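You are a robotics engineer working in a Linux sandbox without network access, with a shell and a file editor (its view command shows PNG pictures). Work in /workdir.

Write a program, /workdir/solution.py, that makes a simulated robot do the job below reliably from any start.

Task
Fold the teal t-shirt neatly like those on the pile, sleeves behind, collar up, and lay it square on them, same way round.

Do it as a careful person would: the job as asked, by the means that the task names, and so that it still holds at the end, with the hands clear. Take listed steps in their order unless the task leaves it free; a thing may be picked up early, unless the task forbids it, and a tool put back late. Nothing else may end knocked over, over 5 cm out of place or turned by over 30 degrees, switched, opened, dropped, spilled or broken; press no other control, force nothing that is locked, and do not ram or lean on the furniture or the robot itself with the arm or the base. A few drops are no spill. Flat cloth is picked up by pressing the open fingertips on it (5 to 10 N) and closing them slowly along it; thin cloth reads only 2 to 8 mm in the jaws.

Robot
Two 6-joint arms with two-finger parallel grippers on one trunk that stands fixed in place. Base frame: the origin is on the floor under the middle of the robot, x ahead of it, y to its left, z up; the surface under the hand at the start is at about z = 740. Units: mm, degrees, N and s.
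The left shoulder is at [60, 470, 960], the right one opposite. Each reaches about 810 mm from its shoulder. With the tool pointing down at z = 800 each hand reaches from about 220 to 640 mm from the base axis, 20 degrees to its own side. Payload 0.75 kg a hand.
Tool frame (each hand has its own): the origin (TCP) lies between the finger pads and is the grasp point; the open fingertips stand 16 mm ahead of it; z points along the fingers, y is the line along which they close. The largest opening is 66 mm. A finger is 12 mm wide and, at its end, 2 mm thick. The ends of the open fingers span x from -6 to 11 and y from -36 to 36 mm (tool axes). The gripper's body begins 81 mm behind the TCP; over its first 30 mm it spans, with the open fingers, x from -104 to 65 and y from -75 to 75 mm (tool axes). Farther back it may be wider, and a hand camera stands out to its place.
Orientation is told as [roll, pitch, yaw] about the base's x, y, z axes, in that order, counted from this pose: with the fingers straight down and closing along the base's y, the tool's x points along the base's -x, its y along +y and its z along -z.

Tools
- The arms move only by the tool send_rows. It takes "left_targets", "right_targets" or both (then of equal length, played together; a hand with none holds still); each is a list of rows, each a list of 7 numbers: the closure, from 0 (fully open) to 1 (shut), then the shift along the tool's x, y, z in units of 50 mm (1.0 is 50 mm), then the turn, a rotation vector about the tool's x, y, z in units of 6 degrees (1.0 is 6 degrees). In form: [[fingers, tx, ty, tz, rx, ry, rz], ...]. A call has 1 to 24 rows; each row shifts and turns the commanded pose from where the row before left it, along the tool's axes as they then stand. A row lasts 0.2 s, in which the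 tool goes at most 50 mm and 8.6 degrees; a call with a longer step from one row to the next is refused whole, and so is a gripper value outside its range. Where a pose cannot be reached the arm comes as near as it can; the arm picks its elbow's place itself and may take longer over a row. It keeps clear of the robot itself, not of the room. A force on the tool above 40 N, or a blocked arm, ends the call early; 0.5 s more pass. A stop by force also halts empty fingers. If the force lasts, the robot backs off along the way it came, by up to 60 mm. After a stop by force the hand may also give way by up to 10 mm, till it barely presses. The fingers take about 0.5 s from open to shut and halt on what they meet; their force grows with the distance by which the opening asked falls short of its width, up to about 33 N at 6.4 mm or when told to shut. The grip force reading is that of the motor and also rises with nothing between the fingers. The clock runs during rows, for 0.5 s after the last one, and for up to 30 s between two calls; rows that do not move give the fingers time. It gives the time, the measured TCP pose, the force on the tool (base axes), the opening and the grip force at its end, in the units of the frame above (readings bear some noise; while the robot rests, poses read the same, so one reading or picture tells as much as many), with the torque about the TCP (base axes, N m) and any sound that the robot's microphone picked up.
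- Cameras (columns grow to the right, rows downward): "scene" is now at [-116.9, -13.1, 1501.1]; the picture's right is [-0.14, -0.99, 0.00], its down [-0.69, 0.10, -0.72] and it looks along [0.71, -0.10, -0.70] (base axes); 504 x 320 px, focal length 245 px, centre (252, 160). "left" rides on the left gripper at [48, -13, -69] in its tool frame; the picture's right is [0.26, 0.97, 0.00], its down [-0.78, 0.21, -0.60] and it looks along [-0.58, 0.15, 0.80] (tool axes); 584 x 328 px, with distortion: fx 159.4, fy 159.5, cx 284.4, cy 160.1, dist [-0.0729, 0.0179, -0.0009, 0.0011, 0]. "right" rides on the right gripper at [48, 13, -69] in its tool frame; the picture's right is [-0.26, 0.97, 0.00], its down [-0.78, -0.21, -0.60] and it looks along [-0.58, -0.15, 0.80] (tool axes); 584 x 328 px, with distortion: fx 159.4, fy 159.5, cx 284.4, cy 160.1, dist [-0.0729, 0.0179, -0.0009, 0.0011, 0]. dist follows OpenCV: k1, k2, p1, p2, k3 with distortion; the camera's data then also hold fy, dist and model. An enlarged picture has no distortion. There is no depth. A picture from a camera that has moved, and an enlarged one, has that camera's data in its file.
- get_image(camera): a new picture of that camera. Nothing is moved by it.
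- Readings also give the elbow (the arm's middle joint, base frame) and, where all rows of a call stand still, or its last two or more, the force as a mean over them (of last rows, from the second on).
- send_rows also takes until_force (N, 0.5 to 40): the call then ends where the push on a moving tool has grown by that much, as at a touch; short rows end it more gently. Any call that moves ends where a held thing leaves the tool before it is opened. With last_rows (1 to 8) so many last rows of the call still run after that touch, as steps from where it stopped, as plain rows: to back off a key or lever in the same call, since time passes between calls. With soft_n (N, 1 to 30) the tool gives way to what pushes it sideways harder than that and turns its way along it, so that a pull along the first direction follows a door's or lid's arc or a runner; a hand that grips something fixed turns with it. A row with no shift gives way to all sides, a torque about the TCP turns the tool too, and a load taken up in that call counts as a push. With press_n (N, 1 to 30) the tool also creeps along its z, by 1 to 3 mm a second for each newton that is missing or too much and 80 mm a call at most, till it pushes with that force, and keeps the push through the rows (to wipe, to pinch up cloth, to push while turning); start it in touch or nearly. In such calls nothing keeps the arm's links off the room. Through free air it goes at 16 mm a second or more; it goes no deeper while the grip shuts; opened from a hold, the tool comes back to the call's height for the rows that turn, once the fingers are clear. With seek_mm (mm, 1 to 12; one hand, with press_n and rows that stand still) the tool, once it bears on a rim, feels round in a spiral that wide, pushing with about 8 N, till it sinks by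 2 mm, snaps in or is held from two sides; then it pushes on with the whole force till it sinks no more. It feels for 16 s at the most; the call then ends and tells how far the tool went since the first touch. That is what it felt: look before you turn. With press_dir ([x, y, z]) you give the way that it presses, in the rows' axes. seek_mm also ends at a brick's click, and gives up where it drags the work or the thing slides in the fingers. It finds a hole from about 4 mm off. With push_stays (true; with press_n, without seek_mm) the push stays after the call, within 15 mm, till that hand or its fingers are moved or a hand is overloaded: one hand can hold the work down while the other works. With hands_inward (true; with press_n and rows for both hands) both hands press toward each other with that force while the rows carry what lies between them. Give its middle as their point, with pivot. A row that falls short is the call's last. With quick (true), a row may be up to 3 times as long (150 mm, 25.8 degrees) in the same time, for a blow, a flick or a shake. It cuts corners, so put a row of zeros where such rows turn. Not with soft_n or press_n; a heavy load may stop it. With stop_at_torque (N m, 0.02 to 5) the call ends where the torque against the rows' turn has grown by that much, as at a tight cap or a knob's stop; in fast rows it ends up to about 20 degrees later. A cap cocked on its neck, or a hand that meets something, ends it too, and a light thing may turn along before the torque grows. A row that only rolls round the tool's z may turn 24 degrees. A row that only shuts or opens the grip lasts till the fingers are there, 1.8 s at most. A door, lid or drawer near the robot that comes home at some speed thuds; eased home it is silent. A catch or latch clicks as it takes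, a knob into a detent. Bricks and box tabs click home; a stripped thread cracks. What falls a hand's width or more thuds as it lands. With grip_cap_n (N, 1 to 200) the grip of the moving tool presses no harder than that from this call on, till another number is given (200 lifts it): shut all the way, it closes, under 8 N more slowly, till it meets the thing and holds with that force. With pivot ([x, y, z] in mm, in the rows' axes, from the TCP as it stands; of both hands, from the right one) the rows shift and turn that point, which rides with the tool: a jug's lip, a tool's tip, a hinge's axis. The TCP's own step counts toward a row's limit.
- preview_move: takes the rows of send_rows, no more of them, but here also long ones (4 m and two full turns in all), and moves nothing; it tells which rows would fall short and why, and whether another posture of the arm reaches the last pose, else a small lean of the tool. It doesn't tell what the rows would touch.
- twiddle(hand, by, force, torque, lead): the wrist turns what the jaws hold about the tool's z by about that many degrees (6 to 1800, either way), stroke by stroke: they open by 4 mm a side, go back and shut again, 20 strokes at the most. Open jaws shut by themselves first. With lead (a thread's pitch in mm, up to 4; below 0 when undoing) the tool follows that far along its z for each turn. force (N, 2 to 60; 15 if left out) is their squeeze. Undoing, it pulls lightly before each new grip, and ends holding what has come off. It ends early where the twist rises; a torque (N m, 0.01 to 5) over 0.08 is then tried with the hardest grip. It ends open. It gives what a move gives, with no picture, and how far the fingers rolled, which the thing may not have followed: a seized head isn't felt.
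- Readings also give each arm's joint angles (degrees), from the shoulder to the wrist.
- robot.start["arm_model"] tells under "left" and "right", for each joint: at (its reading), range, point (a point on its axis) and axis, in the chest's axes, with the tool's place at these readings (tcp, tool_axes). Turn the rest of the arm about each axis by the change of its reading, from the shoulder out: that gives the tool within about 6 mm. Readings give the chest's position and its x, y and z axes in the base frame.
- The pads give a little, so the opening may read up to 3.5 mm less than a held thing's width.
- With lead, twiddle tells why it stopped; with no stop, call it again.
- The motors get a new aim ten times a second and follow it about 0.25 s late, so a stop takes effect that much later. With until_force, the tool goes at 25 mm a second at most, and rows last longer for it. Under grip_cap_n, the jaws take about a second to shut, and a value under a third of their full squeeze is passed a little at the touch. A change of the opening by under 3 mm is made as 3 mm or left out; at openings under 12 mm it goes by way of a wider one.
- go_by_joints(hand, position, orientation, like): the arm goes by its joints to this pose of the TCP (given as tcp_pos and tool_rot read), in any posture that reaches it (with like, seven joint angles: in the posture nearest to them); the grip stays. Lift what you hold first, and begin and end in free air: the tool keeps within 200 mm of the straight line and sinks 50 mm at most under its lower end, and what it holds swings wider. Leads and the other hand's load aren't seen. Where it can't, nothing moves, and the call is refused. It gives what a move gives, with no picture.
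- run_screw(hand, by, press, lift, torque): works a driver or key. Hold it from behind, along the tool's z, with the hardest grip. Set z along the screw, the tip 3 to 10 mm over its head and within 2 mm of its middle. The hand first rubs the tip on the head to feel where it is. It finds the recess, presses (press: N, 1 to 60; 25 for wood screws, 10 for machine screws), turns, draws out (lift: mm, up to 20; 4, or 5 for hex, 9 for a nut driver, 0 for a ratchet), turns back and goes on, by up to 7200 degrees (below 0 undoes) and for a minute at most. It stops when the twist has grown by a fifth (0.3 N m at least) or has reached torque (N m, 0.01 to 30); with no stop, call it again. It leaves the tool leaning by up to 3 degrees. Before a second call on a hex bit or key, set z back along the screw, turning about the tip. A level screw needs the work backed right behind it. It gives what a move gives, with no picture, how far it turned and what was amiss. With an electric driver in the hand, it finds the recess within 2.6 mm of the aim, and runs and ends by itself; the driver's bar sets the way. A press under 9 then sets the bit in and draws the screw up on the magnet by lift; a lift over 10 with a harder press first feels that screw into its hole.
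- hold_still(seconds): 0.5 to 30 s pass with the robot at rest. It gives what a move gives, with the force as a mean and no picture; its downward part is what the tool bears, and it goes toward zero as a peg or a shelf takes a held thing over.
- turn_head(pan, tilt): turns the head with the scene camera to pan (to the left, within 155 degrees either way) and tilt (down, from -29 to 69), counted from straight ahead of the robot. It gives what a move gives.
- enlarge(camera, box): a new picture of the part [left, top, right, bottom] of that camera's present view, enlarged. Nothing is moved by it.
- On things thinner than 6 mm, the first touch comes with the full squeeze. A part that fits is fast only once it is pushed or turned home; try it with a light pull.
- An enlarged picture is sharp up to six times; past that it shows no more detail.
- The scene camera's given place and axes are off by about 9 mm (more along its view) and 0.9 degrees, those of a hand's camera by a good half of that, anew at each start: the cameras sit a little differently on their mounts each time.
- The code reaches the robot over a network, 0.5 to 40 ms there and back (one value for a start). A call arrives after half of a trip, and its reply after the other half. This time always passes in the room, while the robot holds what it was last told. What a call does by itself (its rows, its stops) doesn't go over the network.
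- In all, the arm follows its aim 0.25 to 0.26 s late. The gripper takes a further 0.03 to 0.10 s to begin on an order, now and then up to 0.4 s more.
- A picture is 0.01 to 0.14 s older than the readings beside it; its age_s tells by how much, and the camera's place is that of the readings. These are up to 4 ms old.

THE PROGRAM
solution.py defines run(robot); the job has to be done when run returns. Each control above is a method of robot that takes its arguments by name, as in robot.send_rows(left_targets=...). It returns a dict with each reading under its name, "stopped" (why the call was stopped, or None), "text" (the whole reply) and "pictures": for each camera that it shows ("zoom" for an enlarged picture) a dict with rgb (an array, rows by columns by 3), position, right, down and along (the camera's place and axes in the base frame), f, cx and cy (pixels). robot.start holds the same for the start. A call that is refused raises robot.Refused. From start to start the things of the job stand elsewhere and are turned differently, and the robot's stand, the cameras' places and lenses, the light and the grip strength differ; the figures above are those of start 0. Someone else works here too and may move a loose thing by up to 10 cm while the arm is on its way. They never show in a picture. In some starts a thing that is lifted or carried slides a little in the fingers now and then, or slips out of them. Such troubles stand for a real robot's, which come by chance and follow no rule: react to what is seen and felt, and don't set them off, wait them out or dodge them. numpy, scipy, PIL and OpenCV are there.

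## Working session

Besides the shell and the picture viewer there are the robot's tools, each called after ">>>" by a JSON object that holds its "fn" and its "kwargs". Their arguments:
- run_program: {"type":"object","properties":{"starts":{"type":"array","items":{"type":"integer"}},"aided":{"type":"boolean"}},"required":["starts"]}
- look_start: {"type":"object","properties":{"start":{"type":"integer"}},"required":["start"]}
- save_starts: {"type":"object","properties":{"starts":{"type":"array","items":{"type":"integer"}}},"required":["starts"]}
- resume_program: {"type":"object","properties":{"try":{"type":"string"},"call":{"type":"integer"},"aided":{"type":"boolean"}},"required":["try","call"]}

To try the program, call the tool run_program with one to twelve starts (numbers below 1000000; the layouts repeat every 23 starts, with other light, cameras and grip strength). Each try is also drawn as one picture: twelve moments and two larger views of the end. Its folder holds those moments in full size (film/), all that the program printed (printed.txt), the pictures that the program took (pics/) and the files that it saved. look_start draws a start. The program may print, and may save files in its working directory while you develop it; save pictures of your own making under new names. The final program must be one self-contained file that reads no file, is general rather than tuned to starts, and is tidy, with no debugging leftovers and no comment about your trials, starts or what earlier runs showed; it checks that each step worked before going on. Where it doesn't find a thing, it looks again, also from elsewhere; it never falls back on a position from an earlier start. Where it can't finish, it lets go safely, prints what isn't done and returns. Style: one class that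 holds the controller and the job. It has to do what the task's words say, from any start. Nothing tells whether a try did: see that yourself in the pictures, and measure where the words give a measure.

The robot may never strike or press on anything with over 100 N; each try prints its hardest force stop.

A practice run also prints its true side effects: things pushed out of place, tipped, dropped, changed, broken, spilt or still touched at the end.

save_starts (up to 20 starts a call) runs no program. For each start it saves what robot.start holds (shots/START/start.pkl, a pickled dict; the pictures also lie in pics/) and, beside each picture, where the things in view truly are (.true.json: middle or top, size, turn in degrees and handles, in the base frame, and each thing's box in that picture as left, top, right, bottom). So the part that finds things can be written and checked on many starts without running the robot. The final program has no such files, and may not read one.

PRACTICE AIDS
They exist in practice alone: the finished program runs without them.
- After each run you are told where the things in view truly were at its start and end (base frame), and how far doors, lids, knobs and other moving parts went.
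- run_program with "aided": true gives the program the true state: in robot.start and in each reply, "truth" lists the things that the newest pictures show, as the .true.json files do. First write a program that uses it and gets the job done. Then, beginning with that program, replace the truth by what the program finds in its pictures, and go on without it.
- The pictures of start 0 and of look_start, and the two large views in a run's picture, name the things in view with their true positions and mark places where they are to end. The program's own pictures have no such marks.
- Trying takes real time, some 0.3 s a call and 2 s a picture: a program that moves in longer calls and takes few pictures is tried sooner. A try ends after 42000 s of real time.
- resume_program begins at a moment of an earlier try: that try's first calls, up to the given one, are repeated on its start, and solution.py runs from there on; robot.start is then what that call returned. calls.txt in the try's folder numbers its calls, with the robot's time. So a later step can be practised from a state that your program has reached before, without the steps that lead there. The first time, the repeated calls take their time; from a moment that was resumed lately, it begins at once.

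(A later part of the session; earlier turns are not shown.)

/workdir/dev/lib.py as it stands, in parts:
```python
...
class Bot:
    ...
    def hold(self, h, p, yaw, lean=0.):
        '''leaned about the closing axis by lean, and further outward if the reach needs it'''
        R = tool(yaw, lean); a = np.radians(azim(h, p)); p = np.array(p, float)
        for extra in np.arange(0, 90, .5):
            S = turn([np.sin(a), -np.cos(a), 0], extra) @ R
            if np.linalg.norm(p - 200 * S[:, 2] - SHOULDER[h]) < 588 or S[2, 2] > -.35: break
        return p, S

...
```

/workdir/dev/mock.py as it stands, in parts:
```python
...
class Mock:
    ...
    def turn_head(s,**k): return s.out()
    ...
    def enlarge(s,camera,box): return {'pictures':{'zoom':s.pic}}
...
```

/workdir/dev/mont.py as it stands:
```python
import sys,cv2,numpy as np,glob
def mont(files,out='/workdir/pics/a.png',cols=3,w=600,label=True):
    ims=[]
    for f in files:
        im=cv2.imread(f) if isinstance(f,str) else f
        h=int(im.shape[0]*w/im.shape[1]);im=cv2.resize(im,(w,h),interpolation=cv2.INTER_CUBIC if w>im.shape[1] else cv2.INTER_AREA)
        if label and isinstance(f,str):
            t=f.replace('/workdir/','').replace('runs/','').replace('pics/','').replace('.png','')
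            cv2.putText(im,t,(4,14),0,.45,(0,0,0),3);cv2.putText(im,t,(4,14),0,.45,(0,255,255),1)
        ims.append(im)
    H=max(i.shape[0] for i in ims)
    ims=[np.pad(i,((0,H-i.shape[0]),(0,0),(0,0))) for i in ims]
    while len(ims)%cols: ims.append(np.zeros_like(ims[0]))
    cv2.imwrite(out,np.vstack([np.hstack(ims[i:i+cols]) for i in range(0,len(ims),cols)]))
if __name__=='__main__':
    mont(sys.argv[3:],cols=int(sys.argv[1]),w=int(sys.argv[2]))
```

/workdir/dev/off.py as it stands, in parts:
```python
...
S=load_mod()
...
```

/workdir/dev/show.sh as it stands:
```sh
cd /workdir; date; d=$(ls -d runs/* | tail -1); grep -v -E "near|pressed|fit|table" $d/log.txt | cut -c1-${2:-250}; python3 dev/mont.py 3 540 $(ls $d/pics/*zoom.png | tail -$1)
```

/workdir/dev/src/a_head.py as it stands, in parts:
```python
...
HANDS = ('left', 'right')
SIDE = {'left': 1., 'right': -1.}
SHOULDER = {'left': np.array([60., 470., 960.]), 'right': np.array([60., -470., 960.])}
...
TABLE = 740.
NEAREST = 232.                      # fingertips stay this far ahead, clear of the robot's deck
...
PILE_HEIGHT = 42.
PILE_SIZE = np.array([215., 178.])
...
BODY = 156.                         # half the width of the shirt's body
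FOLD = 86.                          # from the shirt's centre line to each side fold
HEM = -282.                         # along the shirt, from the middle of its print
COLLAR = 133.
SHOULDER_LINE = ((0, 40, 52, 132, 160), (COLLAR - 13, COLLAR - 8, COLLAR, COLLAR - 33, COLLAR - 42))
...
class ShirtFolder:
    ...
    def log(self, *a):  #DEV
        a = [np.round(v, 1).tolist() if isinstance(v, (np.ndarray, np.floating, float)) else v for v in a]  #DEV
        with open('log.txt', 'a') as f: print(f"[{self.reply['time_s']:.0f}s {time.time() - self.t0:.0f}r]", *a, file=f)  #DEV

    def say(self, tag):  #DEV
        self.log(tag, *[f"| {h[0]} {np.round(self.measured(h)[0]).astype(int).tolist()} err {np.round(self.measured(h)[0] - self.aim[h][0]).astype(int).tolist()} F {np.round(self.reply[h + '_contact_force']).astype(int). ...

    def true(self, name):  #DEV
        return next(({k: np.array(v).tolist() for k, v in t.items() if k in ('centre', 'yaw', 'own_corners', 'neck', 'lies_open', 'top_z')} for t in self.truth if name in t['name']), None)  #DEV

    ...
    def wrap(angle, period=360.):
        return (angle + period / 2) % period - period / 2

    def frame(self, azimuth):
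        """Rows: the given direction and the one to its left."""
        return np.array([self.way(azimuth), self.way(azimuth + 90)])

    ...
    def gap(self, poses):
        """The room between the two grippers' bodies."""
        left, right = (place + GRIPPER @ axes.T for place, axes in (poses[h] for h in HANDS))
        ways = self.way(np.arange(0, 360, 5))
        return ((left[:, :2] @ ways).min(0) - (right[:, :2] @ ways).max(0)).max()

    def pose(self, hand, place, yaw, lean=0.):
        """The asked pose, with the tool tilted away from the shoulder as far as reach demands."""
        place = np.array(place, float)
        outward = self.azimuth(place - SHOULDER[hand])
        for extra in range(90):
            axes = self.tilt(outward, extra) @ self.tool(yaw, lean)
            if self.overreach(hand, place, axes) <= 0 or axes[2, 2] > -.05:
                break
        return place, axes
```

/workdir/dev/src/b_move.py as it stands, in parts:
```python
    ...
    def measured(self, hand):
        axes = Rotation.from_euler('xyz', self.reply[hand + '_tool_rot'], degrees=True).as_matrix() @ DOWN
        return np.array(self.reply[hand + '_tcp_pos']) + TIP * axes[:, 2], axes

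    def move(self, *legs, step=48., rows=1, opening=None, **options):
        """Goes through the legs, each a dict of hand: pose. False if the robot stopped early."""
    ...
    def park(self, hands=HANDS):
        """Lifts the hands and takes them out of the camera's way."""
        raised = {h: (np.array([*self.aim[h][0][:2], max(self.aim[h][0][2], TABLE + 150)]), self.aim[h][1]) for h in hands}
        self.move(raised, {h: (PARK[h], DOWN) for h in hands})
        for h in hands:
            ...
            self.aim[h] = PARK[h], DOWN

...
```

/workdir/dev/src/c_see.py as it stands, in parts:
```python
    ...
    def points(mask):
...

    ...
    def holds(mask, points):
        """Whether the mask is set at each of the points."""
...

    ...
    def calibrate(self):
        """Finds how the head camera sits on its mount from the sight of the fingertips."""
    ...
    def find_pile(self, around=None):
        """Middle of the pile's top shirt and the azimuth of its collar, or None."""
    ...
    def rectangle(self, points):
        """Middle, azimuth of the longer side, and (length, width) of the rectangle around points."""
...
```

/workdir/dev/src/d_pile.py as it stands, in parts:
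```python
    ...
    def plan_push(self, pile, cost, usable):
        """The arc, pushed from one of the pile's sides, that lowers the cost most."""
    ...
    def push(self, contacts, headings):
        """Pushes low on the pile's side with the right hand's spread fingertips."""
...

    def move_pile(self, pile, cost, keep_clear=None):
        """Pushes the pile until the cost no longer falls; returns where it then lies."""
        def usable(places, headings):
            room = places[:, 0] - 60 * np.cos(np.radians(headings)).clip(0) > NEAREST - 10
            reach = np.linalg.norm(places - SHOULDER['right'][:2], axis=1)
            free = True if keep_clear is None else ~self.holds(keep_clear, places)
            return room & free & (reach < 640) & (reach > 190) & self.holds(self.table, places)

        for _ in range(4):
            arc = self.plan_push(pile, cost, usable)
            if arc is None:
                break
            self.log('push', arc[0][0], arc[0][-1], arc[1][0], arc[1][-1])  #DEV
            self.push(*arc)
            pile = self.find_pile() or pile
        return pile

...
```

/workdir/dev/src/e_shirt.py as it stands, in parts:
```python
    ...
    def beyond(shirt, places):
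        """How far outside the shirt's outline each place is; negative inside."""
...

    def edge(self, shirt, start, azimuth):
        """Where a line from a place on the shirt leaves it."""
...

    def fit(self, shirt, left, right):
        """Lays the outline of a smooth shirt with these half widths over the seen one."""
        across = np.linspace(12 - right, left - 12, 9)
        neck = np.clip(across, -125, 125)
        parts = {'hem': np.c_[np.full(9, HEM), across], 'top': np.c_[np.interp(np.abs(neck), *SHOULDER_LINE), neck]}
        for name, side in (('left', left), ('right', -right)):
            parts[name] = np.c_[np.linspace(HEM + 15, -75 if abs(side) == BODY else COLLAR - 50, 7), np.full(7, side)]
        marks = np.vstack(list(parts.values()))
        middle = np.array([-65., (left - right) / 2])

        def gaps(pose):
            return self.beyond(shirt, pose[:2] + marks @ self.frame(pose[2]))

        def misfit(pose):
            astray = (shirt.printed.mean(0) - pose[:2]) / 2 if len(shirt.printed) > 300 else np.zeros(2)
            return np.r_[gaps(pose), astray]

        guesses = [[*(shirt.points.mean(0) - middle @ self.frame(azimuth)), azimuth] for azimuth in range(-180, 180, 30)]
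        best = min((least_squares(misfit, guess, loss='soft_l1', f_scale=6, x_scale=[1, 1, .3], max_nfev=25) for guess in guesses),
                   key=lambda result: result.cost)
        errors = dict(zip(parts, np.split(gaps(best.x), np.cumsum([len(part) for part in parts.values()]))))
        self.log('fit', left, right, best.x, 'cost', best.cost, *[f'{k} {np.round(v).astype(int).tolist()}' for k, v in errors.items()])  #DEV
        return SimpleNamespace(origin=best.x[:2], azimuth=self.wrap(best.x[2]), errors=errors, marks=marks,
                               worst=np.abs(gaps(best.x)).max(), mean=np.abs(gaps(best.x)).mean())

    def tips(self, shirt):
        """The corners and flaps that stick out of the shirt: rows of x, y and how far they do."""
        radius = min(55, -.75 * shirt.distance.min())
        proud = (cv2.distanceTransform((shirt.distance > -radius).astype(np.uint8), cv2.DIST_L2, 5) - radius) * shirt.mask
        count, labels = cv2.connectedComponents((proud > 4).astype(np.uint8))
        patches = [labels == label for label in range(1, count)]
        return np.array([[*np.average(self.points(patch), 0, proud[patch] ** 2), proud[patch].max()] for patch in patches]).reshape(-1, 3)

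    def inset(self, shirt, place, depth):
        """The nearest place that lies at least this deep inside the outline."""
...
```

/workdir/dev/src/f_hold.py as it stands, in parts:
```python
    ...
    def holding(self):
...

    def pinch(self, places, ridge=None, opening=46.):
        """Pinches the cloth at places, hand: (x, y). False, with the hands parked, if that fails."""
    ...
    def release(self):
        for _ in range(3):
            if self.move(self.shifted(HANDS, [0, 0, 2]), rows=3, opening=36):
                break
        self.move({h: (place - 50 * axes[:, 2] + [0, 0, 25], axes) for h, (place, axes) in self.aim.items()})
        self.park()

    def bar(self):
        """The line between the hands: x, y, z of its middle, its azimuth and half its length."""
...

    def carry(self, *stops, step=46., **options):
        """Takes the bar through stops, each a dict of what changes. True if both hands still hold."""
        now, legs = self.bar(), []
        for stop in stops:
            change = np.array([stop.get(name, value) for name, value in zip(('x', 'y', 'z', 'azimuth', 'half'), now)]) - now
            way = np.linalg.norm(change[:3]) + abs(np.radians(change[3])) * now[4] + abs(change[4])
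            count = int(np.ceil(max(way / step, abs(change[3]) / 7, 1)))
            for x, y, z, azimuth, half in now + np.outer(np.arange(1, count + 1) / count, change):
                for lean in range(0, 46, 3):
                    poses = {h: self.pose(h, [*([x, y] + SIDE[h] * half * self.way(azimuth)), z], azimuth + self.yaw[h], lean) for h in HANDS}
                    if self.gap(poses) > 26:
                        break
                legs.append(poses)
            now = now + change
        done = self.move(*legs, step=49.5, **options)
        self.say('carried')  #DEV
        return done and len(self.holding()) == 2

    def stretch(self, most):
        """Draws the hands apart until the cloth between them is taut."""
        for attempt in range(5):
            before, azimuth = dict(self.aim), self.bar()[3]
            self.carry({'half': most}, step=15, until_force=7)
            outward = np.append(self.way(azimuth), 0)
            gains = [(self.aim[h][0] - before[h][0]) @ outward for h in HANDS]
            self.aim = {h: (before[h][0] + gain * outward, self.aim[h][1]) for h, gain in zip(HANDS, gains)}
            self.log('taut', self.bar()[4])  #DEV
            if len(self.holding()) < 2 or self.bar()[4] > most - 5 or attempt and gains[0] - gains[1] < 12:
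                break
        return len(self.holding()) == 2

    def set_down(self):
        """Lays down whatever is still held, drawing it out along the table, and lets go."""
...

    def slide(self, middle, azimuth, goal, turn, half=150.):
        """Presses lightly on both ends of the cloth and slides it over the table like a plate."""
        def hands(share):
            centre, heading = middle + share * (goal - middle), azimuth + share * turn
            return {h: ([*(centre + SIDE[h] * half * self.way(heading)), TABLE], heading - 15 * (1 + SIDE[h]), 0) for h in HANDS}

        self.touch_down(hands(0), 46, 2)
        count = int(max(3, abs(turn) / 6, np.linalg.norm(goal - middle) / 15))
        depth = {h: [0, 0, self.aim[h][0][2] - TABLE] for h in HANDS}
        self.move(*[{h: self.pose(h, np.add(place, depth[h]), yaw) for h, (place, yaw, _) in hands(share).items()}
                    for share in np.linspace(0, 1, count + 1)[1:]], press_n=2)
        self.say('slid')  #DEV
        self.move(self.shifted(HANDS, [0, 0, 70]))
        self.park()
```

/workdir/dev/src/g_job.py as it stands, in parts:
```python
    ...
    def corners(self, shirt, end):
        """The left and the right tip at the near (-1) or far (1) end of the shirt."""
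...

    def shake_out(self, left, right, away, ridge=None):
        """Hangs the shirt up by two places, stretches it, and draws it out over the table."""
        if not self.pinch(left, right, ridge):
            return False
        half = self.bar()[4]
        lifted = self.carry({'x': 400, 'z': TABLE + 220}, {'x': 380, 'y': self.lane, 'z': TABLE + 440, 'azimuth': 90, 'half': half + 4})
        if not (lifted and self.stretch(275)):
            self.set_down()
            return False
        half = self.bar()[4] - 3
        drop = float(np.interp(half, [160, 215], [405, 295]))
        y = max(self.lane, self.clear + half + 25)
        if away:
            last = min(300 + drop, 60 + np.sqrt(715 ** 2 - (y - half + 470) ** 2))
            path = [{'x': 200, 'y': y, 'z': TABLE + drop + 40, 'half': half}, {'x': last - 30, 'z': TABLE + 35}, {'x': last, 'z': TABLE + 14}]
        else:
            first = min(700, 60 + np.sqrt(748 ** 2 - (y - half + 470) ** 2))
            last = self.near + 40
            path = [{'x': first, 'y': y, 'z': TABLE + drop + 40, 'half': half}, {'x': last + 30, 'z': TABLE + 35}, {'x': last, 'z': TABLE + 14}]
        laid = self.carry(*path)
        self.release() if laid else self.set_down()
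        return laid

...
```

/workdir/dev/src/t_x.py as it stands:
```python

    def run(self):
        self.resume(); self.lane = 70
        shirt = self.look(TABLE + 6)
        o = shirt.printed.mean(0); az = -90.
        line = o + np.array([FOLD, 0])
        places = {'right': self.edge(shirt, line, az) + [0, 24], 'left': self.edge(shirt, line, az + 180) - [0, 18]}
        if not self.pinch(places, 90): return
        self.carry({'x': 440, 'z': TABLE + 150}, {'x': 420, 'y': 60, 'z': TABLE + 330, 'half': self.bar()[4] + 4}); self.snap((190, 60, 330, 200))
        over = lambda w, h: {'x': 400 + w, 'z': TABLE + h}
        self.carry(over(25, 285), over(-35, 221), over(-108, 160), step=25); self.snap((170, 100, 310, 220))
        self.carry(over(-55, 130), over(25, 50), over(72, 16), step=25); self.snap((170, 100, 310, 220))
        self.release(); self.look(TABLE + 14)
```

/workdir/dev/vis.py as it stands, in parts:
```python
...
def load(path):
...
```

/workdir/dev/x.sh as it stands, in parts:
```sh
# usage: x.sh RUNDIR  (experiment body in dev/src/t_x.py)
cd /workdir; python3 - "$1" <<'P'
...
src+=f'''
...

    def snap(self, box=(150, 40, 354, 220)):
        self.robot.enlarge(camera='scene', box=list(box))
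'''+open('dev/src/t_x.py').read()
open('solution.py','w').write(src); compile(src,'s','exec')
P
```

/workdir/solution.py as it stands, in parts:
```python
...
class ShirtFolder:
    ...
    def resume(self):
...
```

View /workdir/pics/a.png

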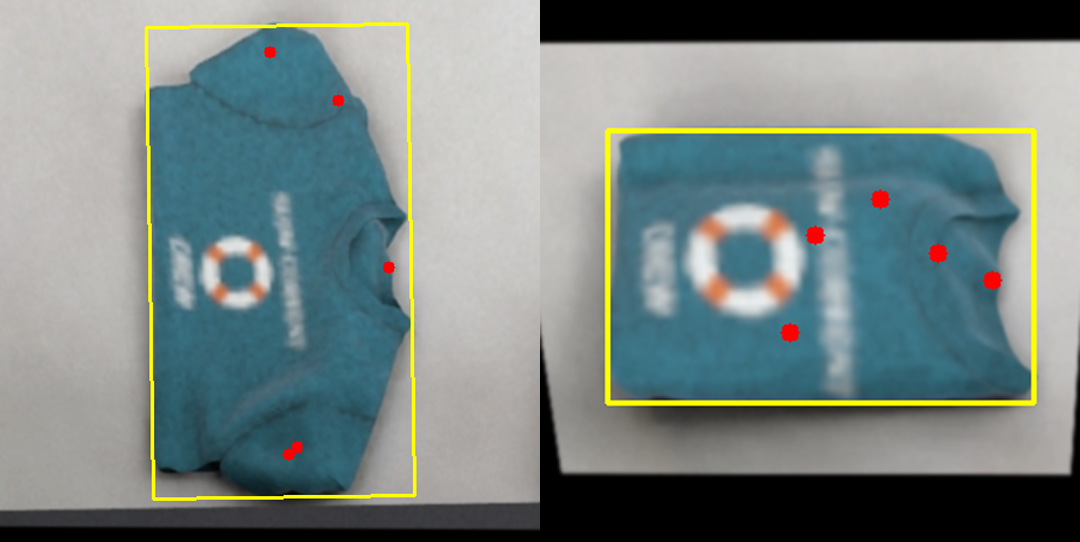

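```bash
cd /workdir; python3 - <<'P'
import json,numpy as np
way=lambda a:np.array([np.cos(np.radians(a)),np.sin(np.radians(a))])
for s in range(20):
    T=json.load(open(f'shots/{s}/pics/000_scene.true.json'))['things']
    r=[t for t in T if 'red' in t['name'] or 'folded' in t['name']]; t=[t for t in T if 'teal' in t['name']][0]
    r0=max(r,key=lambda t:t['centre'][2]); m=np.array(r0['centre'][:2]); a=(r0['yaw']+90+90)%180-90
    ex=m-92*way(a)-133*way(a+90)
    print(s,r0['name'][7:12],m,round(a),'leftmost',round(m[1]+abs(way(a)[1])*115+abs(way(a+90)[1])*95),'extreme',round(np.linalg.norm(ex-[60,470])),'heap',t['centre'][:2],len(r))
P
for d in runs/019_*; do echo $d $(grep -E " look " $d/log.txt | sed -n 3p | grep -o "'own_corners.*") ; done | cut -c1-230
```

```text
0 red c [ 342. -359.] 0 leftmost -264 extreme 981 heap [446.0, 159.0] 2
1 red c [ 323. -269.] -15 leftmost -147 extreme 855 heap [426.0, 18.0] 2
2 red c [ 332. -241.] -31 leftmost -100 extreme 788 heap [351.0, 133.0] 2
3 red c [ 407. -271.] 21 leftmost -141 extreme 950 heap [345.0, 20.0] 2
4 red c [ 453. -315.] -20 leftmost -186 extreme 916 heap [335.0, 49.0] 2
5 red c [ 360. -413.] 0 leftmost -318 extreme 1037 heap [416.0, 44.0] 1
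6 red c [ 446. -388.] 18 leftmost -262 extreme 1068 heap [325.0, 105.0] 2
7 red c [ 369. -194.] -14 leftmost -74 extreme 793 heap [454.0, 164.0] 2
8 red c [ 430. -385.] -11 leftmost -270 extreme 1001 heap [411.0, 115.0] 2
9 red c [ 391. -245.] 7 leftmost -137 extreme 896 heap [484.0, 153.0] 2
10 red c [ 542. -304.] -13 leftmost -186 extreme 954 heap [557.0, 186.0] 2
11 red c [ 431. -178.] -12 leftmost -61 extreme 800 heap [396.0, 158.0] 2
12 red c [ 327. -251.] 10 leftmost -137 extreme 891 heap [439.0, 64.0] 2
13 red c [ 450. -357.] -25 leftmost -222 extreme 943 heap [439.0, 66.0] 1
14 red c [ 355. -246.] -29 leftmost -107 extreme 802 heap [368.0, 125.0] 2
15 red c [ 420. -285.] 30 leftmost -145 extreme 980 heap [349.0, 147.0] 2
16 red c [ 383. -327.] 27 leftmost -190 extreme 1004 heap [408.0, 39.0] 2
17 red c [ 469. -318.] 13 leftmost -200 extreme 1001 heap [381.0, 117.0] 2
18 red c [ 426. -256.] 8 leftmost -146 extreme 919 heap [461.0, 157.0] 2
19 red c [ 470. -212.] 18 leftmost -86 extreme 912 heap [427.0, 85.0] 2
runs/019_start0 'own_corners': [[262.0, 215.0, 742.0], [259.0, -70.0, 751.0], [579.0, -78.0, 741.0], [550.0, 250.0, 741.0]], 'lies_open': 0.87, 'neck': [667.0, 84.0, 744.0]}
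runs/019_start1 'own_corners': [[267.0, 224.0, 742.0], [261.0, -80.0, 754.0], [574.0, -74.0, 750.0], [560.0, 250.0, 741.0]], 'lies_open': 0.9, 'neck': [676.0, 71.0, 744.0]}
runs/019_start10 'own_corners': [[297.0, 229.0, 742.0], [306.0, -85.0, 749.0], [595.0, -89.0, 741.0], [579.0, 256.0, 741.0]], 'lies_open': 0.85, 'neck': [698.0, 81.0, 742.0]}
runs/019_start13 'own_corners': [[274.0, 217.0, 742.0], [271.0, -77.0, 750.0], [580.0, -95.0, 742.0], [596.0, 252.0, 742.0]], 'lies_open': 0.84, 'neck': [659.0, 86.0, 742.0]}
runs/019_start16 'own_corners': [[257.0, 227.0, 742.0], [256.0, -78.0, 752.0], [562.0, -86.0, 741.0], [556.0, 250.0, 741.0]], 'lies_open': 0.87, 'neck': [657.0, 71.0, 742.0]}
runs/019_start17 'own_corners': [[306.0, 315.0, 742.0], [438.0, 76.0, 745.0], [303.0, -184.0, 758.0], [581.0, 118.0, 749.0]], 'lies_open': 0.62, 'neck': [442.0, -106.0, 742.0]}
runs/019_start19 'own_corners': [[260.0, 232.0, 742.0], [266.0, -51.0, 748.0], [581.0, -53.0, 741.0], [520.0, 299.0, 741.0]], 'lies_open': 0.85, 'neck': [660.0, 135.0, 742.0]}
runs/019_start3 'own_corners': [[254.0, 217.0, 744.0], [249.0, -82.0, 742.0], [561.0, -106.0, 741.0], [572.0, 247.0, 741.0]], 'lies_open': 0.92, 'neck': [669.0, 39.0, 742.0]}
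runs/019_start4 'own_corners': [[261.0, 213.0, 751.0], [261.0, -90.0, 751.0], [566.0, -86.0, 741.0], [564.0, 244.0, 741.0]], 'lies_open': 0.9, 'neck': [669.0, 58.0, 742.0]}
runs/019_start5 'own_corners': [[261.0, 201.0, 742.0], [266.0, -94.0, 753.0], [575.0, -86.0, 741.0], [554.0, 231.0, 741.0]], 'lies_open': 0.89, 'neck': [663.0, 83.0, 745.0]}
runs/019_start6 'own_corners': [[246.0, 221.0, 742.0], [260.0, -83.0, 753.0], [577.0, -71.0, 741.0], [540.0, 249.0, 741.0]], 'lies_open': 0.87, 'neck': [665.0, 82.0, 742.0]}
runs/019_start8 'own_corners': [[273.0, 213.0, 742.0], [258.0, -92.0, 753.0], [563.0, -99.0, 741.0], [564.0, 226.0, 741.0]], 'lies_open': 0.88, 'neck': [680.0, 49.0, 742.0]}
```

```bash
cd /workdir; python3 - <<'P'
import re
def sub(fn,a,b):
    s=open(fn).read(); assert a in s,(fn,a); open(fn,'w').write(s.replace(a,b))
H='dev/src/a_head.py'
sub(H,"""FOLD = 86.                          # from the shirt's centre line to each side fold
HEM = -282.                         # along the shirt, from the middle of its print
""","""FOLD = 104.                         # from the shirt's centre line to each side fold
HEM = -282.                         # along the shirt, from the middle of its print
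CREASE = -80.
""")
sub(H,"""    def pose(self, hand, place, yaw, lean=0.):
        \"\"\"The asked pose, with the tool tilted away from the shoulder as far as reach demands.\"\"\"""",
"""    def pose(self, hand, place, yaw, lean=0., slant=0):
        \"\"\"The asked pose, with the tool tilted away from the shoulder by slant or as reach demands.\"\"\"""")
sub(H,"for extra in range(90):","for extra in range(slant, 90):")
sub(H,"('centre', 'yaw', 'own_corners', 'neck', 'lies_open', 'top_z')","('centre', 'yaw', 'own_corners', 'neck', 'lies_open', 'top_z', 'corners')")
F='dev/src/f_hold.py'
s=open(F).read()
a=s.index("    def carry("); b=s.index("    def stretch(")
s=s[:a]+'''    def carry(self, *stops, step=46., slant=0, **options):
        """Takes the bar through stops, each a dict of what changes. True if both hands still hold."""
        sag = {h: np.clip(self.aim[h][0][2] - self.measured(h)[0][2], 0, 30) for h in HANDS}
        now, legs = self.bar() - [0, 0, np.mean(list(sag.values())), 0, 0], []
        for stop in stops:
            change = np.array([stop.get(name, value) for name, value in zip(('x', 'y', 'z', 'azimuth', 'half'), now)]) - now
            change[3] = self.wrap(change[3])
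            way = np.linalg.norm(change[:3]) + abs(np.radians(change[3])) * now[4] + abs(change[4])
            count = int(np.ceil(max(way / step, abs(change[3]) / 7, 1)))
            for x, y, z, azimuth, half in now + np.outer(np.arange(1, count + 1) / count, change):
                for lean in range(0, 46, 3):
                    poses = {h: self.pose(h, [*([x, y] + SIDE[h] * half * self.way(azimuth)), z + sag[h]],
                                          azimuth + self.yaw[h], lean, slant * (h == 'left')) for h in HANDS}
                    if self.gap(poses) > 26:
                        break
                legs.append(poses)
            now = now + change
        done = self.move(*legs, step=49.5, **options)
        self.say('carried')  #DEV
        return done and len(self.holding()) == 2

'''+s[b:]
s=s[:s.index("    def slide(")]
s=s.replace("rows=3, opening=36","rows=3, opening=28")
open(F,'w').write(s)
E='dev/src/e_shirt.py'
s=open(E).read()
a=s.index("    def fit("); b=s.index("    def tips(")
s=s[:a]+'''    def fit(self, shirt, end):
        """Lays the outline of a smooth shirt, whose lower edge lies about at end, over the seen one."""
        across = np.linspace(-135, 135, 11)
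        top = np.c_[np.interp(np.abs(.9 * across), *SHOULDER_LINE), .9 * across]

        def gaps(pose):
            sides = [(along, side) for side in (BODY, -BODY) for along in np.arange(end + 15, max(end + 30, -75), 30)]
            marks = np.vstack([top, np.c_[np.full(11, pose[3]), across], sides])
            return self.beyond(shirt, pose[:2] + marks @ self.frame(pose[2]))

        def misfit(pose):
            astray = (shirt.printed.mean(0) - pose[:2]) / 1.5 if len(shirt.printed) > 300 else np.zeros(2)
            return np.r_[gaps(pose), astray, (pose[3] - end) / 10]

        guesses = [[*(shirt.points.mean(0) - (COLLAR + end) / 2 * self.way(azimuth)), azimuth, end] for azimuth in range(-180, 180, 30)]
        best = min((least_squares(misfit, guess, loss='soft_l1', f_scale=6, x_scale=[1, 1, .3, 1], max_nfev=25) for guess in guesses),
                   key=lambda result: result.cost).x
        errors = np.abs(gaps(best))
        self.log('fit', best, 'mean', errors.mean(), *[np.round(v).astype(int).tolist() for v in np.split(gaps(best), [11, 22])])  #DEV
        return SimpleNamespace(origin=best[:2], azimuth=self.wrap(best[2]), end=best[3], worst=errors.max(), mean=errors.mean())

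'''+s[b:]
open(E,'w').write(s)
D='dev/src/d_pile.py'
s=open(D).read()
a=s.index("    def move_pile(")
s=s[:a]+'''    def move_pile(self, pile, cost, enough, find, shirt=None):
        """Pushes the pile, keeping off the shirt, until its cost is low enough; returns where it then lies."""
        def usable(places, headings):
            room = places[:, 0] - 60 * np.cos(np.radians(headings)).clip(0) > NEAREST + 10
            reach = np.linalg.norm(places - SHOULDER['right'][:2], axis=1)
            free = True if shirt is None else self.beyond(shirt, places) > 45
            return room & free & (reach < 640) & (reach > 190) & self.holds(self.table, places)

        for _ in range(6):
            arc = None if pile is None or enough(pile) else self.plan_push(pile, cost, usable)
            if arc is None:
                break
            self.log('push', arc[0][0], arc[0][-1], arc[1][0], arc[1][-1])  #DEV
            self.push(*arc)
            pile = find()
        return pile

    def out_of_reach(self, middles, azimuths):
        """By how much a pile lies too far off for folding a shirt onto it with both hands."""
        def at(along, across):
            return middles + along * self.way(azimuths).T + across * self.way(azimuths + 90).T

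        return np.max([np.linalg.norm(at(-92, -133) - SHOULDER['left'][:2], axis=-1) - 795,
                       np.linalg.norm(at(72, 90) - SHOULDER['right'][:2], axis=-1) - 700,
                       self.near - at(-92, 90)[..., 0], 2 * (np.abs(self.wrap(azimuths + 15)) - 45)], 0)

    def displacement(self, middles, azimuths, home):
        return np.hypot(np.linalg.norm(middles - home[0], axis=-1), 1.6 * self.wrap(azimuths - home[1]))

    def fetch_pile(self, pile, shirt):
        """Pushes the pile up beside the shirt, where both hands reach all of it."""
        rim = np.array([(along, across) for along in (-1, -.5, 0, .5, 1) for across in (-1, 1)]) * PILE_SIZE / 2

        def cost(middles, azimuths):
            rims = middles + rim[:, :1, None] * self.way(azimuths).T + rim[:, 1:, None] * self.way(azimuths + 90).T
            room = self.beyond(shirt, rims.reshape(-1, 2)).reshape(len(rim), -1).min(0)
            return (np.maximum(0, self.out_of_reach(middles, azimuths) + 25) + 2 * np.maximum(0, 25 - room)
                    + .1 * self.displacement(middles, azimuths, self.home))

        return self.move_pile(pile, cost, lambda pile: self.out_of_reach(*pile) < 0, self.find_pile, shirt)

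    def return_pile(self, find):
        """Pushes the pile back to where it lay. True if it is there."""
        def back(pile):
            return pile is not None and self.displacement(*pile, self.home) < 24

        return back(self.move_pile(find(), lambda *pile: self.displacement(*pile, self.home), back, find))

'''
open(D,'w').write(s)
G='dev/src/g_job.py'
s=open(G).read()
a=s.index("    def shake_out(")
s=s[:a]+'''    def shake_out(self, places, away, ridge=None):
        """Hangs the shirt up by two places, stretches it, and draws it out over the table."""
        if not self.pinch(dict(zip(HANDS, places)), ridge):
            return False
        half = self.bar()[4]
        lifted = self.carry({'x': 400, 'z': TABLE + 220}, {'x': 380, 'y': self.lane, 'z': TABLE + 440, 'azimuth': 90, 'half': half + 4})
        if not (lifted and self.stretch(275)):
            self.set_down()
            return False
        half = self.bar()[4] - 3
        drop = float(np.interp(half, [160, 215], [395, 285]))
        y = max(self.lane, self.clear + half + 25)
        if away:
            first, last = 200, min(300 + drop, 60 + np.sqrt(715 ** 2 - (y - half + 470) ** 2))
        else:
            first, last = min(700, 60 + np.sqrt(750 ** 2 - (y - half + 470) ** 2)), self.near + 32
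        ahead = np.sign(last - first)
        laid = (self.carry({'x': first, 'y': y, 'z': TABLE + drop + 35, 'half': half})
                and self.carry({'z': TABLE + drop + 5}, {'x': last - 35 * ahead, 'z': TABLE + 30}, {'x': last, 'z': TABLE + 10}))
        self.release() if laid else self.set_down()
        return laid

    def spread(self):
        """Shakes the shirt out, end after end, until it lies flat with its front up."""
        end, away = -1, True
        for attempt in range(6):
            shirt = self.look()
            flat = self.fit(shirt, HEM)
            upright = len(shirt.printed) > 2500 and abs(flat.azimuth) < 35
            if upright and flat.mean < 6.5 and flat.worst < 24 and flat.end < HEM + 30:
                return shirt, flat
            places = self.corners(shirt, end)
            if upright and flat.mean < 16 and end > 0:
                places = [self.inset(shirt, self.edge(shirt, flat.origin + SIDE[h] * 125 * self.way(flat.azimuth + 90), flat.azimuth), 16) for h in HANDS]
            self.shake_out(places, away, 0. if len(shirt.points) > 55000 else None)
            end, away = (-1, False) if away else (1, True)
        return None

    def fold_across(self, shirt, flat):
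        """Hangs the shirt from its middle and lays it down with the hem half under and the collar to the right."""
        ahead, left = self.frame(flat.azimuth)
        middle = flat.origin + (CREASE + max(0, flat.end - HEM) / 3) * ahead
        places = {h: self.edge(shirt, middle - 25 * ahead, flat.azimuth + 90 * SIDE[h]) + 25 * ahead - 18 * SIDE[h] * left for h in HANDS}
        if not self.pinch(places, flat.azimuth + 90):
            return False
        laid = (self.carry({'z': TABLE + 120}, {'x': 430, 'y': 50, 'z': TABLE + 290, 'azimuth': 70})
                and self.stretch(170)
                and self.carry({'x': 430, 'y': -50, 'azimuth': 0, 'z': TABLE + 265, 'half': self.bar()[4] - 3})
                and self.carry({'y': -45, 'z': TABLE + 215}, {'y': 175, 'z': TABLE + 35}, {'y': 220, 'z': TABLE + 12}))
        self.release() if laid else self.set_down()
        return laid

    def fold_onto_pile(self, shirt, halved, pile):
        """Hangs the halved shirt from its left fold line and lays it on the pile, both sides under."""
        ahead, left = self.frame(halved.azimuth)
        line = halved.origin + FOLD * left
        places = {'left': self.edge(shirt, line, halved.azimuth + 180) + 18 * ahead,
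                  'right': self.edge(shirt, line, halved.azimuth) - 24 * ahead}
        if not self.pinch(places, halved.azimuth):
            return False
        middle, azimuth = pile
        along = (np.mean(list(places.values()), 0) - halved.origin) @ ahead - (COLLAR + halved.end) / 2 + 3

        def over(across, height):
            return dict(zip('xy', middle + np.array([along, across]) @ self.frame(azimuth)),
                        z=TABLE + PILE_HEIGHT + height, azimuth=azimuth + 180)

        laid = self.carry({'x': 460, 'z': TABLE + 150}, {'x': 420, 'y': 90, 'z': TABLE + 385, 'half': self.bar()[4] + 4})
        self.snap()  #DEV
        laid = (laid and self.carry(over(60, 345), slant=55)
                and self.carry(over(40, 325), over(-60, 248), step=25, slant=55) and self.snap()  #DEV
                and self.carry(over(-133, 190), step=25, slant=55) and self.snap()  #DEV
                and self.carry(over(-78, 162), over(20, 70), step=25, slant=55) and self.snap()  #DEV
                and self.carry(over(38, 52), over(89, 22), step=25, slant=55))
        self.snap()  #DEV
        self.release() if laid else self.set_down()
        return laid

    def snap(self):  #DEV
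        return self.robot.enlarge(camera='scene', box=[200, 50, 400, 210])  #DEV

    def packet(self, azimuth):
        """Middle, azimuth and size of the folded shirt on the pile, whose collar points about this way."""
        shirt = self.look(TABLE + PILE_HEIGHT + 18)
        middle, seen, size = self.rectangle(shirt.points)
        self.log('packet', middle, seen, size, 'fill', len(shirt.points) / size.prod(), self.true('red'), self.true('blue'))  #DEV
        return middle, azimuth + self.wrap(seen - azimuth, 90)

    def run(self):
        self.park(); self.turn_head(); self.calibrate()
        pile = self.home = self.find_pile()
        self.clear = pile[0][1] + np.abs(self.frame(pile[1])[:, 1]) @ PILE_SIZE / 2 + 15
        self.lane = max(60, self.clear + 170)
        self.log('clear', self.clear, 'lane', self.lane)
        found = self.spread()
        if not found or not self.fold_across(*found): return self.look()
        self.finish()

    def finish(self):
        shirt = self.look(TABLE + 6); halved = self.fit(shirt, CREASE)
        if halved.mean > 12: return
        pile = self.home = self.find_pile()
        pile = self.fetch_pile(pile, shirt)
        self.log('reach', self.out_of_reach(*pile))
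        shirt = self.look(TABLE + 6); halved = self.fit(shirt, CREASE)
        if not self.fold_onto_pile(shirt, halved, pile): return self.look()
        self.packet(pile[1])
'''
open(G,'w').write(s)
open('dev/src/t_x.py','w').write('''
    def run(self):
        self.resume(); self.lane = 70
        self.finish()
''')
s=open('dev/x.sh').read()
s=s.replace('''
    def snap(self, box=(150, 40, 354, 220)):
        self.robot.enlarge(camera='scene', box=list(box))
''','')
open('dev/x.sh','w').write(s)
P
cat > dev/mock2.py <<'P'
import sys;sys.path.insert(0,'/workdir/dev')
from mock import *
def go(pile,pics,method):
    os.chdir('/tmp'); m=Mock(); f=S.ShirtFolder(m); f.sketch=lambda *a,**k:None
    f.say=lambda t:print('  ',t,*[(np.round(f.aim[h][0]).tolist(),round(np.degrees(np.arccos(-f.aim[h][1][2,2])))) for h in S.HANDS],round(f.gap(f.aim))) if t=='carried' else None
    f.log=lambda *a:print(f'[{m.t:.0f}]',*[np.round(v).tolist() if isinstance(v,(np.ndarray,float)) else v for v in a][:8]) if a[0]!='look' else None
    m.pic=pics[0][0]; f.calibrate=lambda:None; st={'p':pile}
    f.find_pile=lambda around=None:st['p']
    plan=f.plan_push
    def planned(p,cost,usable):
        rec=[]
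        def c2(mi,az):
            c=cost(mi,az); rec.append((mi,az)); return c
        arc=plan(p,c2,usable)
        if arc:
            n=len(arc[0])-1
            cand=[(mi[n],az[n]) for mi,az in rec if len(az)>1 and abs(f.wrap(az[n]-arc[1][n],90))<1e-6 and abs(f.wrap(az[0]-arc[1][0],90))<1e-6]
            st['p']=min(cand,key=lambda q:cost(q[0][None],np.array([q[1]]))[0]); print('   pile ->',st['p'][0].round(),round(st['p'][1]))
        return arc
    f.plan_push=planned
    look=f.look; it=iter(pics)
    def nxt(*a,**k):
        m.pic,f.mount,f.white=next(it,pics[-1])[:3]; f.overview=m.pic
        return look(*a,**k)
    f.look=nxt; f.park(); getattr(f,method)(); print('time',m.t,'calls',m.calls)
if __name__=='__main__':
    L=lambda p:pickle.load(open('/workdir/runs/'+p,'rb'))
    half=L('023_start1/look01.pkl')
    go((np.array([323.,-269.]),-15.),[L('022_start1/look01.pkl'),half,half,L('023_start1/look02.pkl')],'run')
    for p in ((446,-388,18),(420,-285,30),(542,-304,-13),(342,-359,0)):
        print(p); go((np.array(p[:2],float),float(p[2])),[half],'finish')
P
python3 dev/mock2.py 2>&1 | cut -c1-200; python3 -c "
import pickle; s=pickle.load(open('/workdir/shots/0/start.pkl','rb')); 
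for h in ('left','right'): print([ (j['range']) for j in s['arm_model'][h]['joints']] if 'joints' in s['arm_model'][h] else s['arm_model'][h])"
```

```text
[8] clear -140.0 lane 60
[8] fit [547.0, 66.0, -0.0, -290.0] mean 2.9371529 [-5, -4, -1, -4, -4, -4, 3, 0, 5, 8, 9] [4, 3, 3, 2, -1, -2, -2, -3, -3, -1, 1] [5, -3, -3, -1, 2, 5, -1, 8, 1, 0, 0, 0, 2, 2]
[8] pinch [467.0, 203.0] [467.0, -71.0] [[-90.0, 0.0], [90.0, 0.0]]
   carried ([477.0, 179.0, 1030.0], 0) ([383.0, -79.0, 1030.0], 0) 66
   carried ([488.0, 210.0, 1030.0], 0) ([372.0, -110.0, 1030.0], 0) 132
[18] taut 170.0
   carried ([597.0, -50.0, 1005.0], 58) ([263.0, -50.0, 1005.0], 0) 54
   carried ([597.0, 220.0, 752.0], 2) ([263.0, 220.0, 752.0], 38) 138
   overreach left 12 [ 300.  640. 1052.]
[34] fit [411.0, 111.0, -89.0, -82.0] mean 2.3769944 [-3, -1, 2, -4, -2, -2, 2, -3, 4, 2, 1] [-3, -2, -1, 1, 1, 2, 2, 1, 0, 0, -2] [-7, -10]
   pile -> [ 348. -177.] -15
[34] push [303.0, -345.0] [325.0, -263.0] 75.0 75.0
[46] reach -25.0
[46] fit [411.0, 111.0, -89.0, -82.0] mean 2.3769944 [-3, -1, 2, -4, -2, -2, 2, -3, 4, 2, 1] [-3, -2, -1, 1, 1, 2, 2, 1, 0, 0, -2] [-7, -10]
[46] pinch [513.0, 178.0] [517.0, 27.0] [[-89.0, 0.0], [91.0, 40.0]]
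   carried ([418.0, 169.0, 1125.0], 9) ([422.0, 11.0, 1125.0], 35) 26
   carried ([276.0, -96.0, 1127.0], 59) ([428.0, -137.0, 1127.0], 14) 29
   carried ([245.0, -212.0, 1030.0], 58) ([397.0, -253.0, 1030.0], 6) 29
   carried ([226.0, -282.0, 972.0], 64) ([378.0, -323.0, 972.0], 6) 32
   carried ([266.0, -135.0, 852.0], 58) ([418.0, -175.0, 852.0], 6) 35
   carried ([284.0, -68.0, 804.0], 57) ([436.0, -109.0, 804.0], 3) 28
[75] packet [372.0, 44.0] 90.0 [221.0, 143.0] fill 1.0 None None
time 75.00000000000001 calls 42
(446, -388, 18)
[5] fit [411.0, 111.0, -89.0, -82.0] mean 2.3769944 [-3, -1, 2, -4, -2, -2, 2, -3, 4, 2, 1] [-3, -2, -1, 1, 1, 2, 2, 1, 0, 0, -2] [-7, -10]
   pile -> [ 463. -174.] -26
[5] push [419.0, -478.0] [379.0, -232.0] 106.0 64.0
[18] reach -26.0
[18] fit [411.0, 111.0, -89.0, -82.0] mean 2.3769944 [-3, -1, 2, -4, -2, -2, 2, -3, 4, 2, 1] [-3, -2, -1, 1, 1, 2, 2, 1, 0, 0, -2] [-7, -10]
[18] pinch [513.0, 178.0] [517.0, 27.0] [[-89.0, 0.0], [91.0, 40.0]]
   carried ([418.0, 169.0, 1125.0], 9) ([422.0, 11.0, 1125.0], 35) 26
   carried ([408.0, -81.0, 1127.0], 58) ([550.0, -150.0, 1127.0], 33) 34
   carried ([356.0, -189.0, 1030.0], 55) ([497.0, -258.0, 1030.0], 0) 35
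   carried ([324.0, -254.0, 972.0], 64) ([465.0, -323.0, 972.0], 0) 43
   carried ([391.0, -117.0, 852.0], 55) ([532.0, -186.0, 852.0], 0) 40
   carried ([421.0, -55.0, 804.0], 55) ([563.0, -124.0, 804.0], 7) 40
   overreach right 3 [ 556. -130.  899.]
   overreach right 5 [ 300. -642. 1052.]
[47] packet [384.0, 78.0] 1.0 [372.0, 205.0] fill 1.0 None None
time 46.99999999999999 calls 25
(420, -285, 30)
[5] fit [411.0, 111.0, -89.0, -82.0] mean 2.3769944 [-3, -1, 2, -4, -2, -2, 2, -3, 4, 2, 1] [-3, -2, -1, 1, 1, 2, 2, 1, 0, 0, -2] [-7, -10]
   pile -> [ 349. -140.] -2
[5] push [428.0, -370.0] [315.0, -228.0] 118.0 88.0
[19] reach -28.0
[19] fit [411.0, 111.0, -89.0, -82.0] mean 2.3769944 [-3, -1, 2, -4, -2, -2, 2, -3, 4, 2, 1] [-3, -2, -1, 1, 1, 2, 2, 1, 0, 0, -2] [-7, -10]
[19] pinch [513.0, 178.0] [517.0, 27.0] [[-89.0, 0.0], [91.0, 40.0]]
   carried ([418.0, 169.0, 1125.0], 9) ([422.0, 11.0, 1125.0], 35) 26
   carried ([261.0, -77.0, 1127.0], 62) ([418.0, -82.0, 1127.0], 23) 33
   carried ([257.0, -196.0, 1030.0], 60) ([414.0, -202.0, 1030.0], 12) 32
   carried ([254.0, -269.0, 972.0], 64) ([411.0, -275.0, 972.0], 12) 33
   carried ([260.0, -117.0, 852.0], 60) ([417.0, -122.0, 852.0], 12) 37
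   carried ([262.0, -48.0, 804.0], 59) ([419.0, -53.0, 804.0], 9) 28
   overreach right 4 [ 300. -642. 1052.]
[49] packet [384.0, 78.0] 1.0 [372.0, 205.0] fill 1.0 None None
time 48.8 calls 25
(542, -304, -13)
[5] fit [411.0, 111.0, -89.0, -82.0] mean 2.3769944 [-3, -1, 2, -4, -2, -2, 2, -3, 4, 2, 1] [-3, -2, -1, 1, 1, 2, 2, 1, 0, 0, -2] [-7, -10]
   pile -> [ 405. -234.] -40
[5] push [628.0, -362.0] [465.0, -329.0] 165.0 140.0
[17] reach -25.0
[17] fit [411.0, 111.0, -89.0, -82.0] mean 2.3769944 [-3, -1, 2, -4, -2, -2, 2, -3, 4, 2, 1] [-3, -2, -1, 1, 1, 2, 2, 1, 0, 0, -2] [-7, -10]
[17] pinch [513.0, 178.0] [517.0, 27.0] [[-89.0, 0.0], [91.0, 40.0]]
   carried ([418.0, 169.0, 1125.0], 9) ([422.0, 11.0, 1125.0], 35) 26
   carried ([375.0, -130.0, 1127.0], 55) ([495.0, -232.0, 1127.0], 13) 48
   carried ([298.0, -222.0, 1030.0], 55) ([418.0, -324.0, 1030.0], 0) 44
   carried ([251.0, -278.0, 972.0], 64) ([371.0, -379.0, 972.0], 0) 55
   carried ([349.0, -161.0, 852.0], 55) ([470.0, -262.0, 852.0], 0) 52
   carried ([394.0, -108.0, 804.0], 55) ([514.0, -210.0, 804.0], 0) 56
[45] packet [384.0, 78.0] 1.0 [372.0, 205.0] fill 1.0 None None
time 45.0 calls 25
(342, -359, 0)
[5] fit [411.0, 111.0, -89.0, -82.0] mean 2.3769944 [-3, -1, 2, -4, -2, -2, 2, -3, 4, 2, 1] [-3, -2, -1, 1, 1, 2, 2, 1, 0, 0, -2] [-7, -10]
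   pile -> [ 384. -212.] -31
[5] push [289.0, -436.0] [295.0, -262.0] 88.0 59.0
[17] reach -26.0
[17] fit [411.0, 111.0, -89.0, -82.0] mean 2.3769944 [-3, -1, 2, -4, -2, -2, 2, -3, 4, 2, 1] [-3, -2, -1, 1, 1, 2, 2, 1, 0, 0, -2] [-7, -10]
[17] pinch [513.0, 178.0] [517.0, 27.0] [[-89.0, 0.0], [91.0, 40.0]]
   carried ([418.0, 169.0, 1125.0], 9) ([422.0, 11.0, 1125.0], 35) 26
   carried ([338.0, -114.0, 1127.0], 55) ([473.0, -195.0, 1127.0], 13) 35
   carried ([276.0, -217.0, 1030.0], 55) ([411.0, -298.0, 1030.0], 0) 32
   carried ([239.0, -280.0, 972.0], 64) ([374.0, -361.0, 972.0], 0) 40
   carried ([318.0, -148.0, 852.0], 55) ([452.0, -229.0, 852.0], 0) 39
   carried ([353.0, -89.0, 804.0], 55) ([488.0, -170.0, 804.0], 0) 43
[46] packet [384.0, 78.0] 1.0 [372.0, 205.0] fill 1.0 None None
time 45.599999999999994 calls 25
{'at': [24.3, -7.94, 0.01, 112.1, 0.04, 76.9, 24.17], 'range': [[-175.0, 175.0], [-104.0, 70.0], [0.0, 0.0], [2.0, 178.0], [-175.0, 175.0], [-105.0, 126.0], [-175.0, 175.0]], 'point': [[60.0, 470.0, -48.1], [60.0, 470.0, 0.0], [60.0, 470.0, 0.0], [76.0, 462.8, 305.4], [252.7, 383.0, 256.4], [341.1, 343.1, 232.0], [339.3, 343.8, 127.2]], 'axis': [[0.0, 0.0, -1.0], [0.4115, 0.9114, 0.0], [0.0, 0.0, 0.0], [0.4115, 0.9114, 0.0], [-0.8837, 0.399, 0.2446], [0.4113, 0.9115, -0.0008], [0.0172, -0.0069, 0.9998]], 'slides': [False, False, False, False, False, False, False], 'tcp': [337.7, 344.5, 32.3], 'tool_axes': [[-0.9999, 0.0013, 0.0164], [0.0014, 1.0, 0.0069], [-0.0164, 0.0069, -0.9998]]}
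{'at': [56.1, 35.55, 0.0, 54.76, 0.06, 91.07, 55.65], 'range': [[-175.0, 175.0], [-104.0, 70.0], [0.0, 0.0], [2.0, 178.0], [-175.0, 175.0], [-105.0, 126.0], [-175.0, 175.0]], 'point': [[60.0, -470.0, -48.0], [60.0, -470.0, 0.0], [60.0, -470.0, 0.0], [184.3, -285.0, 209.4], [295.9, -119.0, 208.4], [351.7, -36.0, 207.8], [350.2, -38.1, 103.1]], 'axis': [[0.0, 0.0, 1.0], [-0.83, 0.5578, 0.0], [0.0, 0.0, 0.0], [-0.83, 0.5578, 0.0], [0.5578, 0.83, -0.0054], [-0.83, 0.5578, 0.001], [-0.0142, -0.0193, -0.9997]], 'slides': [False, False, False, False, False, False, False], 'tcp': [348.9, -39.9, 8.1], 'tool_axes': [[-0.9999, -0.0069, 0.0136], [-0.0072, 0.9998, -0.0192], [-0.0134, -0.0193, -0.9997]]}
```

```bash
cd /workdir; sh dev/x.sh 019_start1
```

```text
(no output)
```

>>> {"fn": "resume_program", "kwargs": {"try": "runs/022_start1", "call": 68, "aided": true}}

```text
start 1: the program ran to its end; ended at 161 s after 43 calls; force stops 0; side effects: crew pile was pushed out of place; picture: runs/024_start1/film.png
truly, at the start (base frame, mm): teal crew t-shirt middle [426.0, 18.0, 768.0], its own corners (two of the hem, then the upper outer ends) [[361.0, 27.0, 742.0], [400.0, -55.0, 742.0], [434.0, -78.0, 741.0], [371.0, 94.0, 741.0]], the middle of its top edge [527.0, 10.0, 742.0], 20% lying open; folded red crew t-shirt middle [323.0, -269.0, 771.0], turned -105.0 degrees; folded blue crew t-shirt middle [330.0, -280.0, 750.0], turned -108.0 degrees
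truly, at the end (base frame, mm): teal crew t-shirt middle [487.0, 82.0, 751.0], its own corners (two of the hem, then the upper outer ends) [[554.0, -3.0, 751.0], [445.0, 52.0, 741.0], [311.0, 71.0, 754.0], [512.0, 64.0, 741.0]], the middle of its top edge [513.0, -42.0, 742.0], 44% lying open
```

```bash
cd /workdir; sh dev/show.sh 6 330
```

```text
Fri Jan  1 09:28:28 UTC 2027
[107s 4r] look 1 area 71130 print 4626 {'centre': [413.0, 98.0, 748.0], 'corners': [[573.0, 200.0, 748.0], [248.0, 192.0, 751.0], [229.0, 32.0, 746.0], [612.0, 53.0, 753.0]], 'top_z': 770.0, 'own_corners': [[560.0, 35.0, 742.0], [259.0, 77.0, 747.0], [265.0, 70.0, 756.0], [601.0, 93.0, 741.0]], 'lies_open': 0.49, 'neck': [418.0,
[109s 7r] pile [320.4, -272.8] -12.9 [222.2, 179.5] None None
[109s 7r] push [302.7, -349.8] [323.9, -257.2] 77.1 77.1
[116s 19r] pushed | l [300, 639, 1028] err [0, -1, -6] F [1, 1, 0] w 36.3 g 0 | r [312, -271, 753] err [-10, -8, 1] F [-2, -2, 0] w 66.0 g 0
[122s 29r] pile [343.0, -177.5] -5.7 [221.5, 179.1] None None
[122s 29r] reach -4.0
[122s 30r] look 4 area 71110 print 4674 {'centre': [413.0, 98.0, 748.0], 'corners': [[573.0, 200.0, 748.0], [248.0, 192.0, 751.0], [229.0, 32.0, 746.0], [612.0, 53.0, 753.0]], 'top_z': 770.0, 'own_corners': [[560.0, 35.0, 742.0], [259.0, 77.0, 747.0], [265.0, 70.0, 756.0], [601.0, 93.0, 741.0]], 'lies_open': 0.49, 'neck': [418.0
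[122s 30r] pinch [513.9, 177.6] [517.1, 26.6] [[-88.8, 0.0], [91.2, 40.0]]
[130s 124r] pinched | l [514, 177, 743] err [1, 3, 2] F [-3, 2, 9] w 7.4 g 4 | r [518, 31, 755] err [-2, 11, 2] F [0, 0, 14] w 8.4 g 5
[133s 195r] carried | l [417, 171, 1116] err [1, 0, -9] F [-4, 4, -3] w 4.0 g 31 | r [425, 17, 1091] err [1, 8, -34] F [0, -1, -1] w 4.0 g 27
[138s 305r] carried | l [260, -107, 1120] err [2, 2, -15] F [0, 4, -2] w 3.1 g 30 | r [415, -116, 1134] err [-3, 9, -23] F [0, 0, -2] w 4.0 g 27
[140s 355r] carried | l [249, -229, 1027] err [4, -1, -19] F [-1, 7, -1] w 3.1 g 30 | r [406, -236, 1035] err [-1, 8, -18] F [4, 2, 0] w 4.0 g 27
[142s 394r] carried | l [237, -303, 968] err [0, -3, -22] F [1, 4, 1] w 3.1 g 29 | r [395, -309, 975] err [-4, 7, -16] F [3, 2, 1] w 4.0 g 27
[144s 464r] carried | l [248, -147, 854] err [-5, 2, -20] F [2, -5, -1] w 3.1 g 30 | r [407, -165, 854] err [-7, -1, -13] F [-4, -2, -1] w 4.0 g 26
[145s 489r] STOP  ['left hand out of reach, approached as far as the arm can: row 1 (row 1: joint 6 at its end (1 is at the shoulder); short by 16.0 mm and 1.0 degrees)']
[145s 489r] carried | l [248, -146, 854] err [0, 0, 0] F [1, -4, -1] w 3.1 g 30 | r [409, -157, 844] err [0, 0, 0] F [-3, -2, 0] w 4.0 g 27
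[153s 673r] carried | l [585, 153, 749] err [-15, 3, -5] F [-6, 4, 3] w 3.1 g 30 | r [597, -6, 754] err [-3, 4, 0] F [-6, -4, 4] w 3.7 g 26
[160s 731r] look 5 area 65501 print 4371 {'centre': [487.0, 82.0, 751.0], 'corners': [[412.0, 197.0, 748.0], [291.0, 63.0, 745.0], [565.0, -55.0, 743.0], [617.0, 132.0, 757.0]], 'top_z': 777.0, 'own_corners': [[554.0, -3.0, 751.0], [445.0, 52.0, 741.0], [311.0, 71.0, 754.0], [512.0, 64.0, 741.0]], 'lies_open': 0.44, 'neck': [513
```

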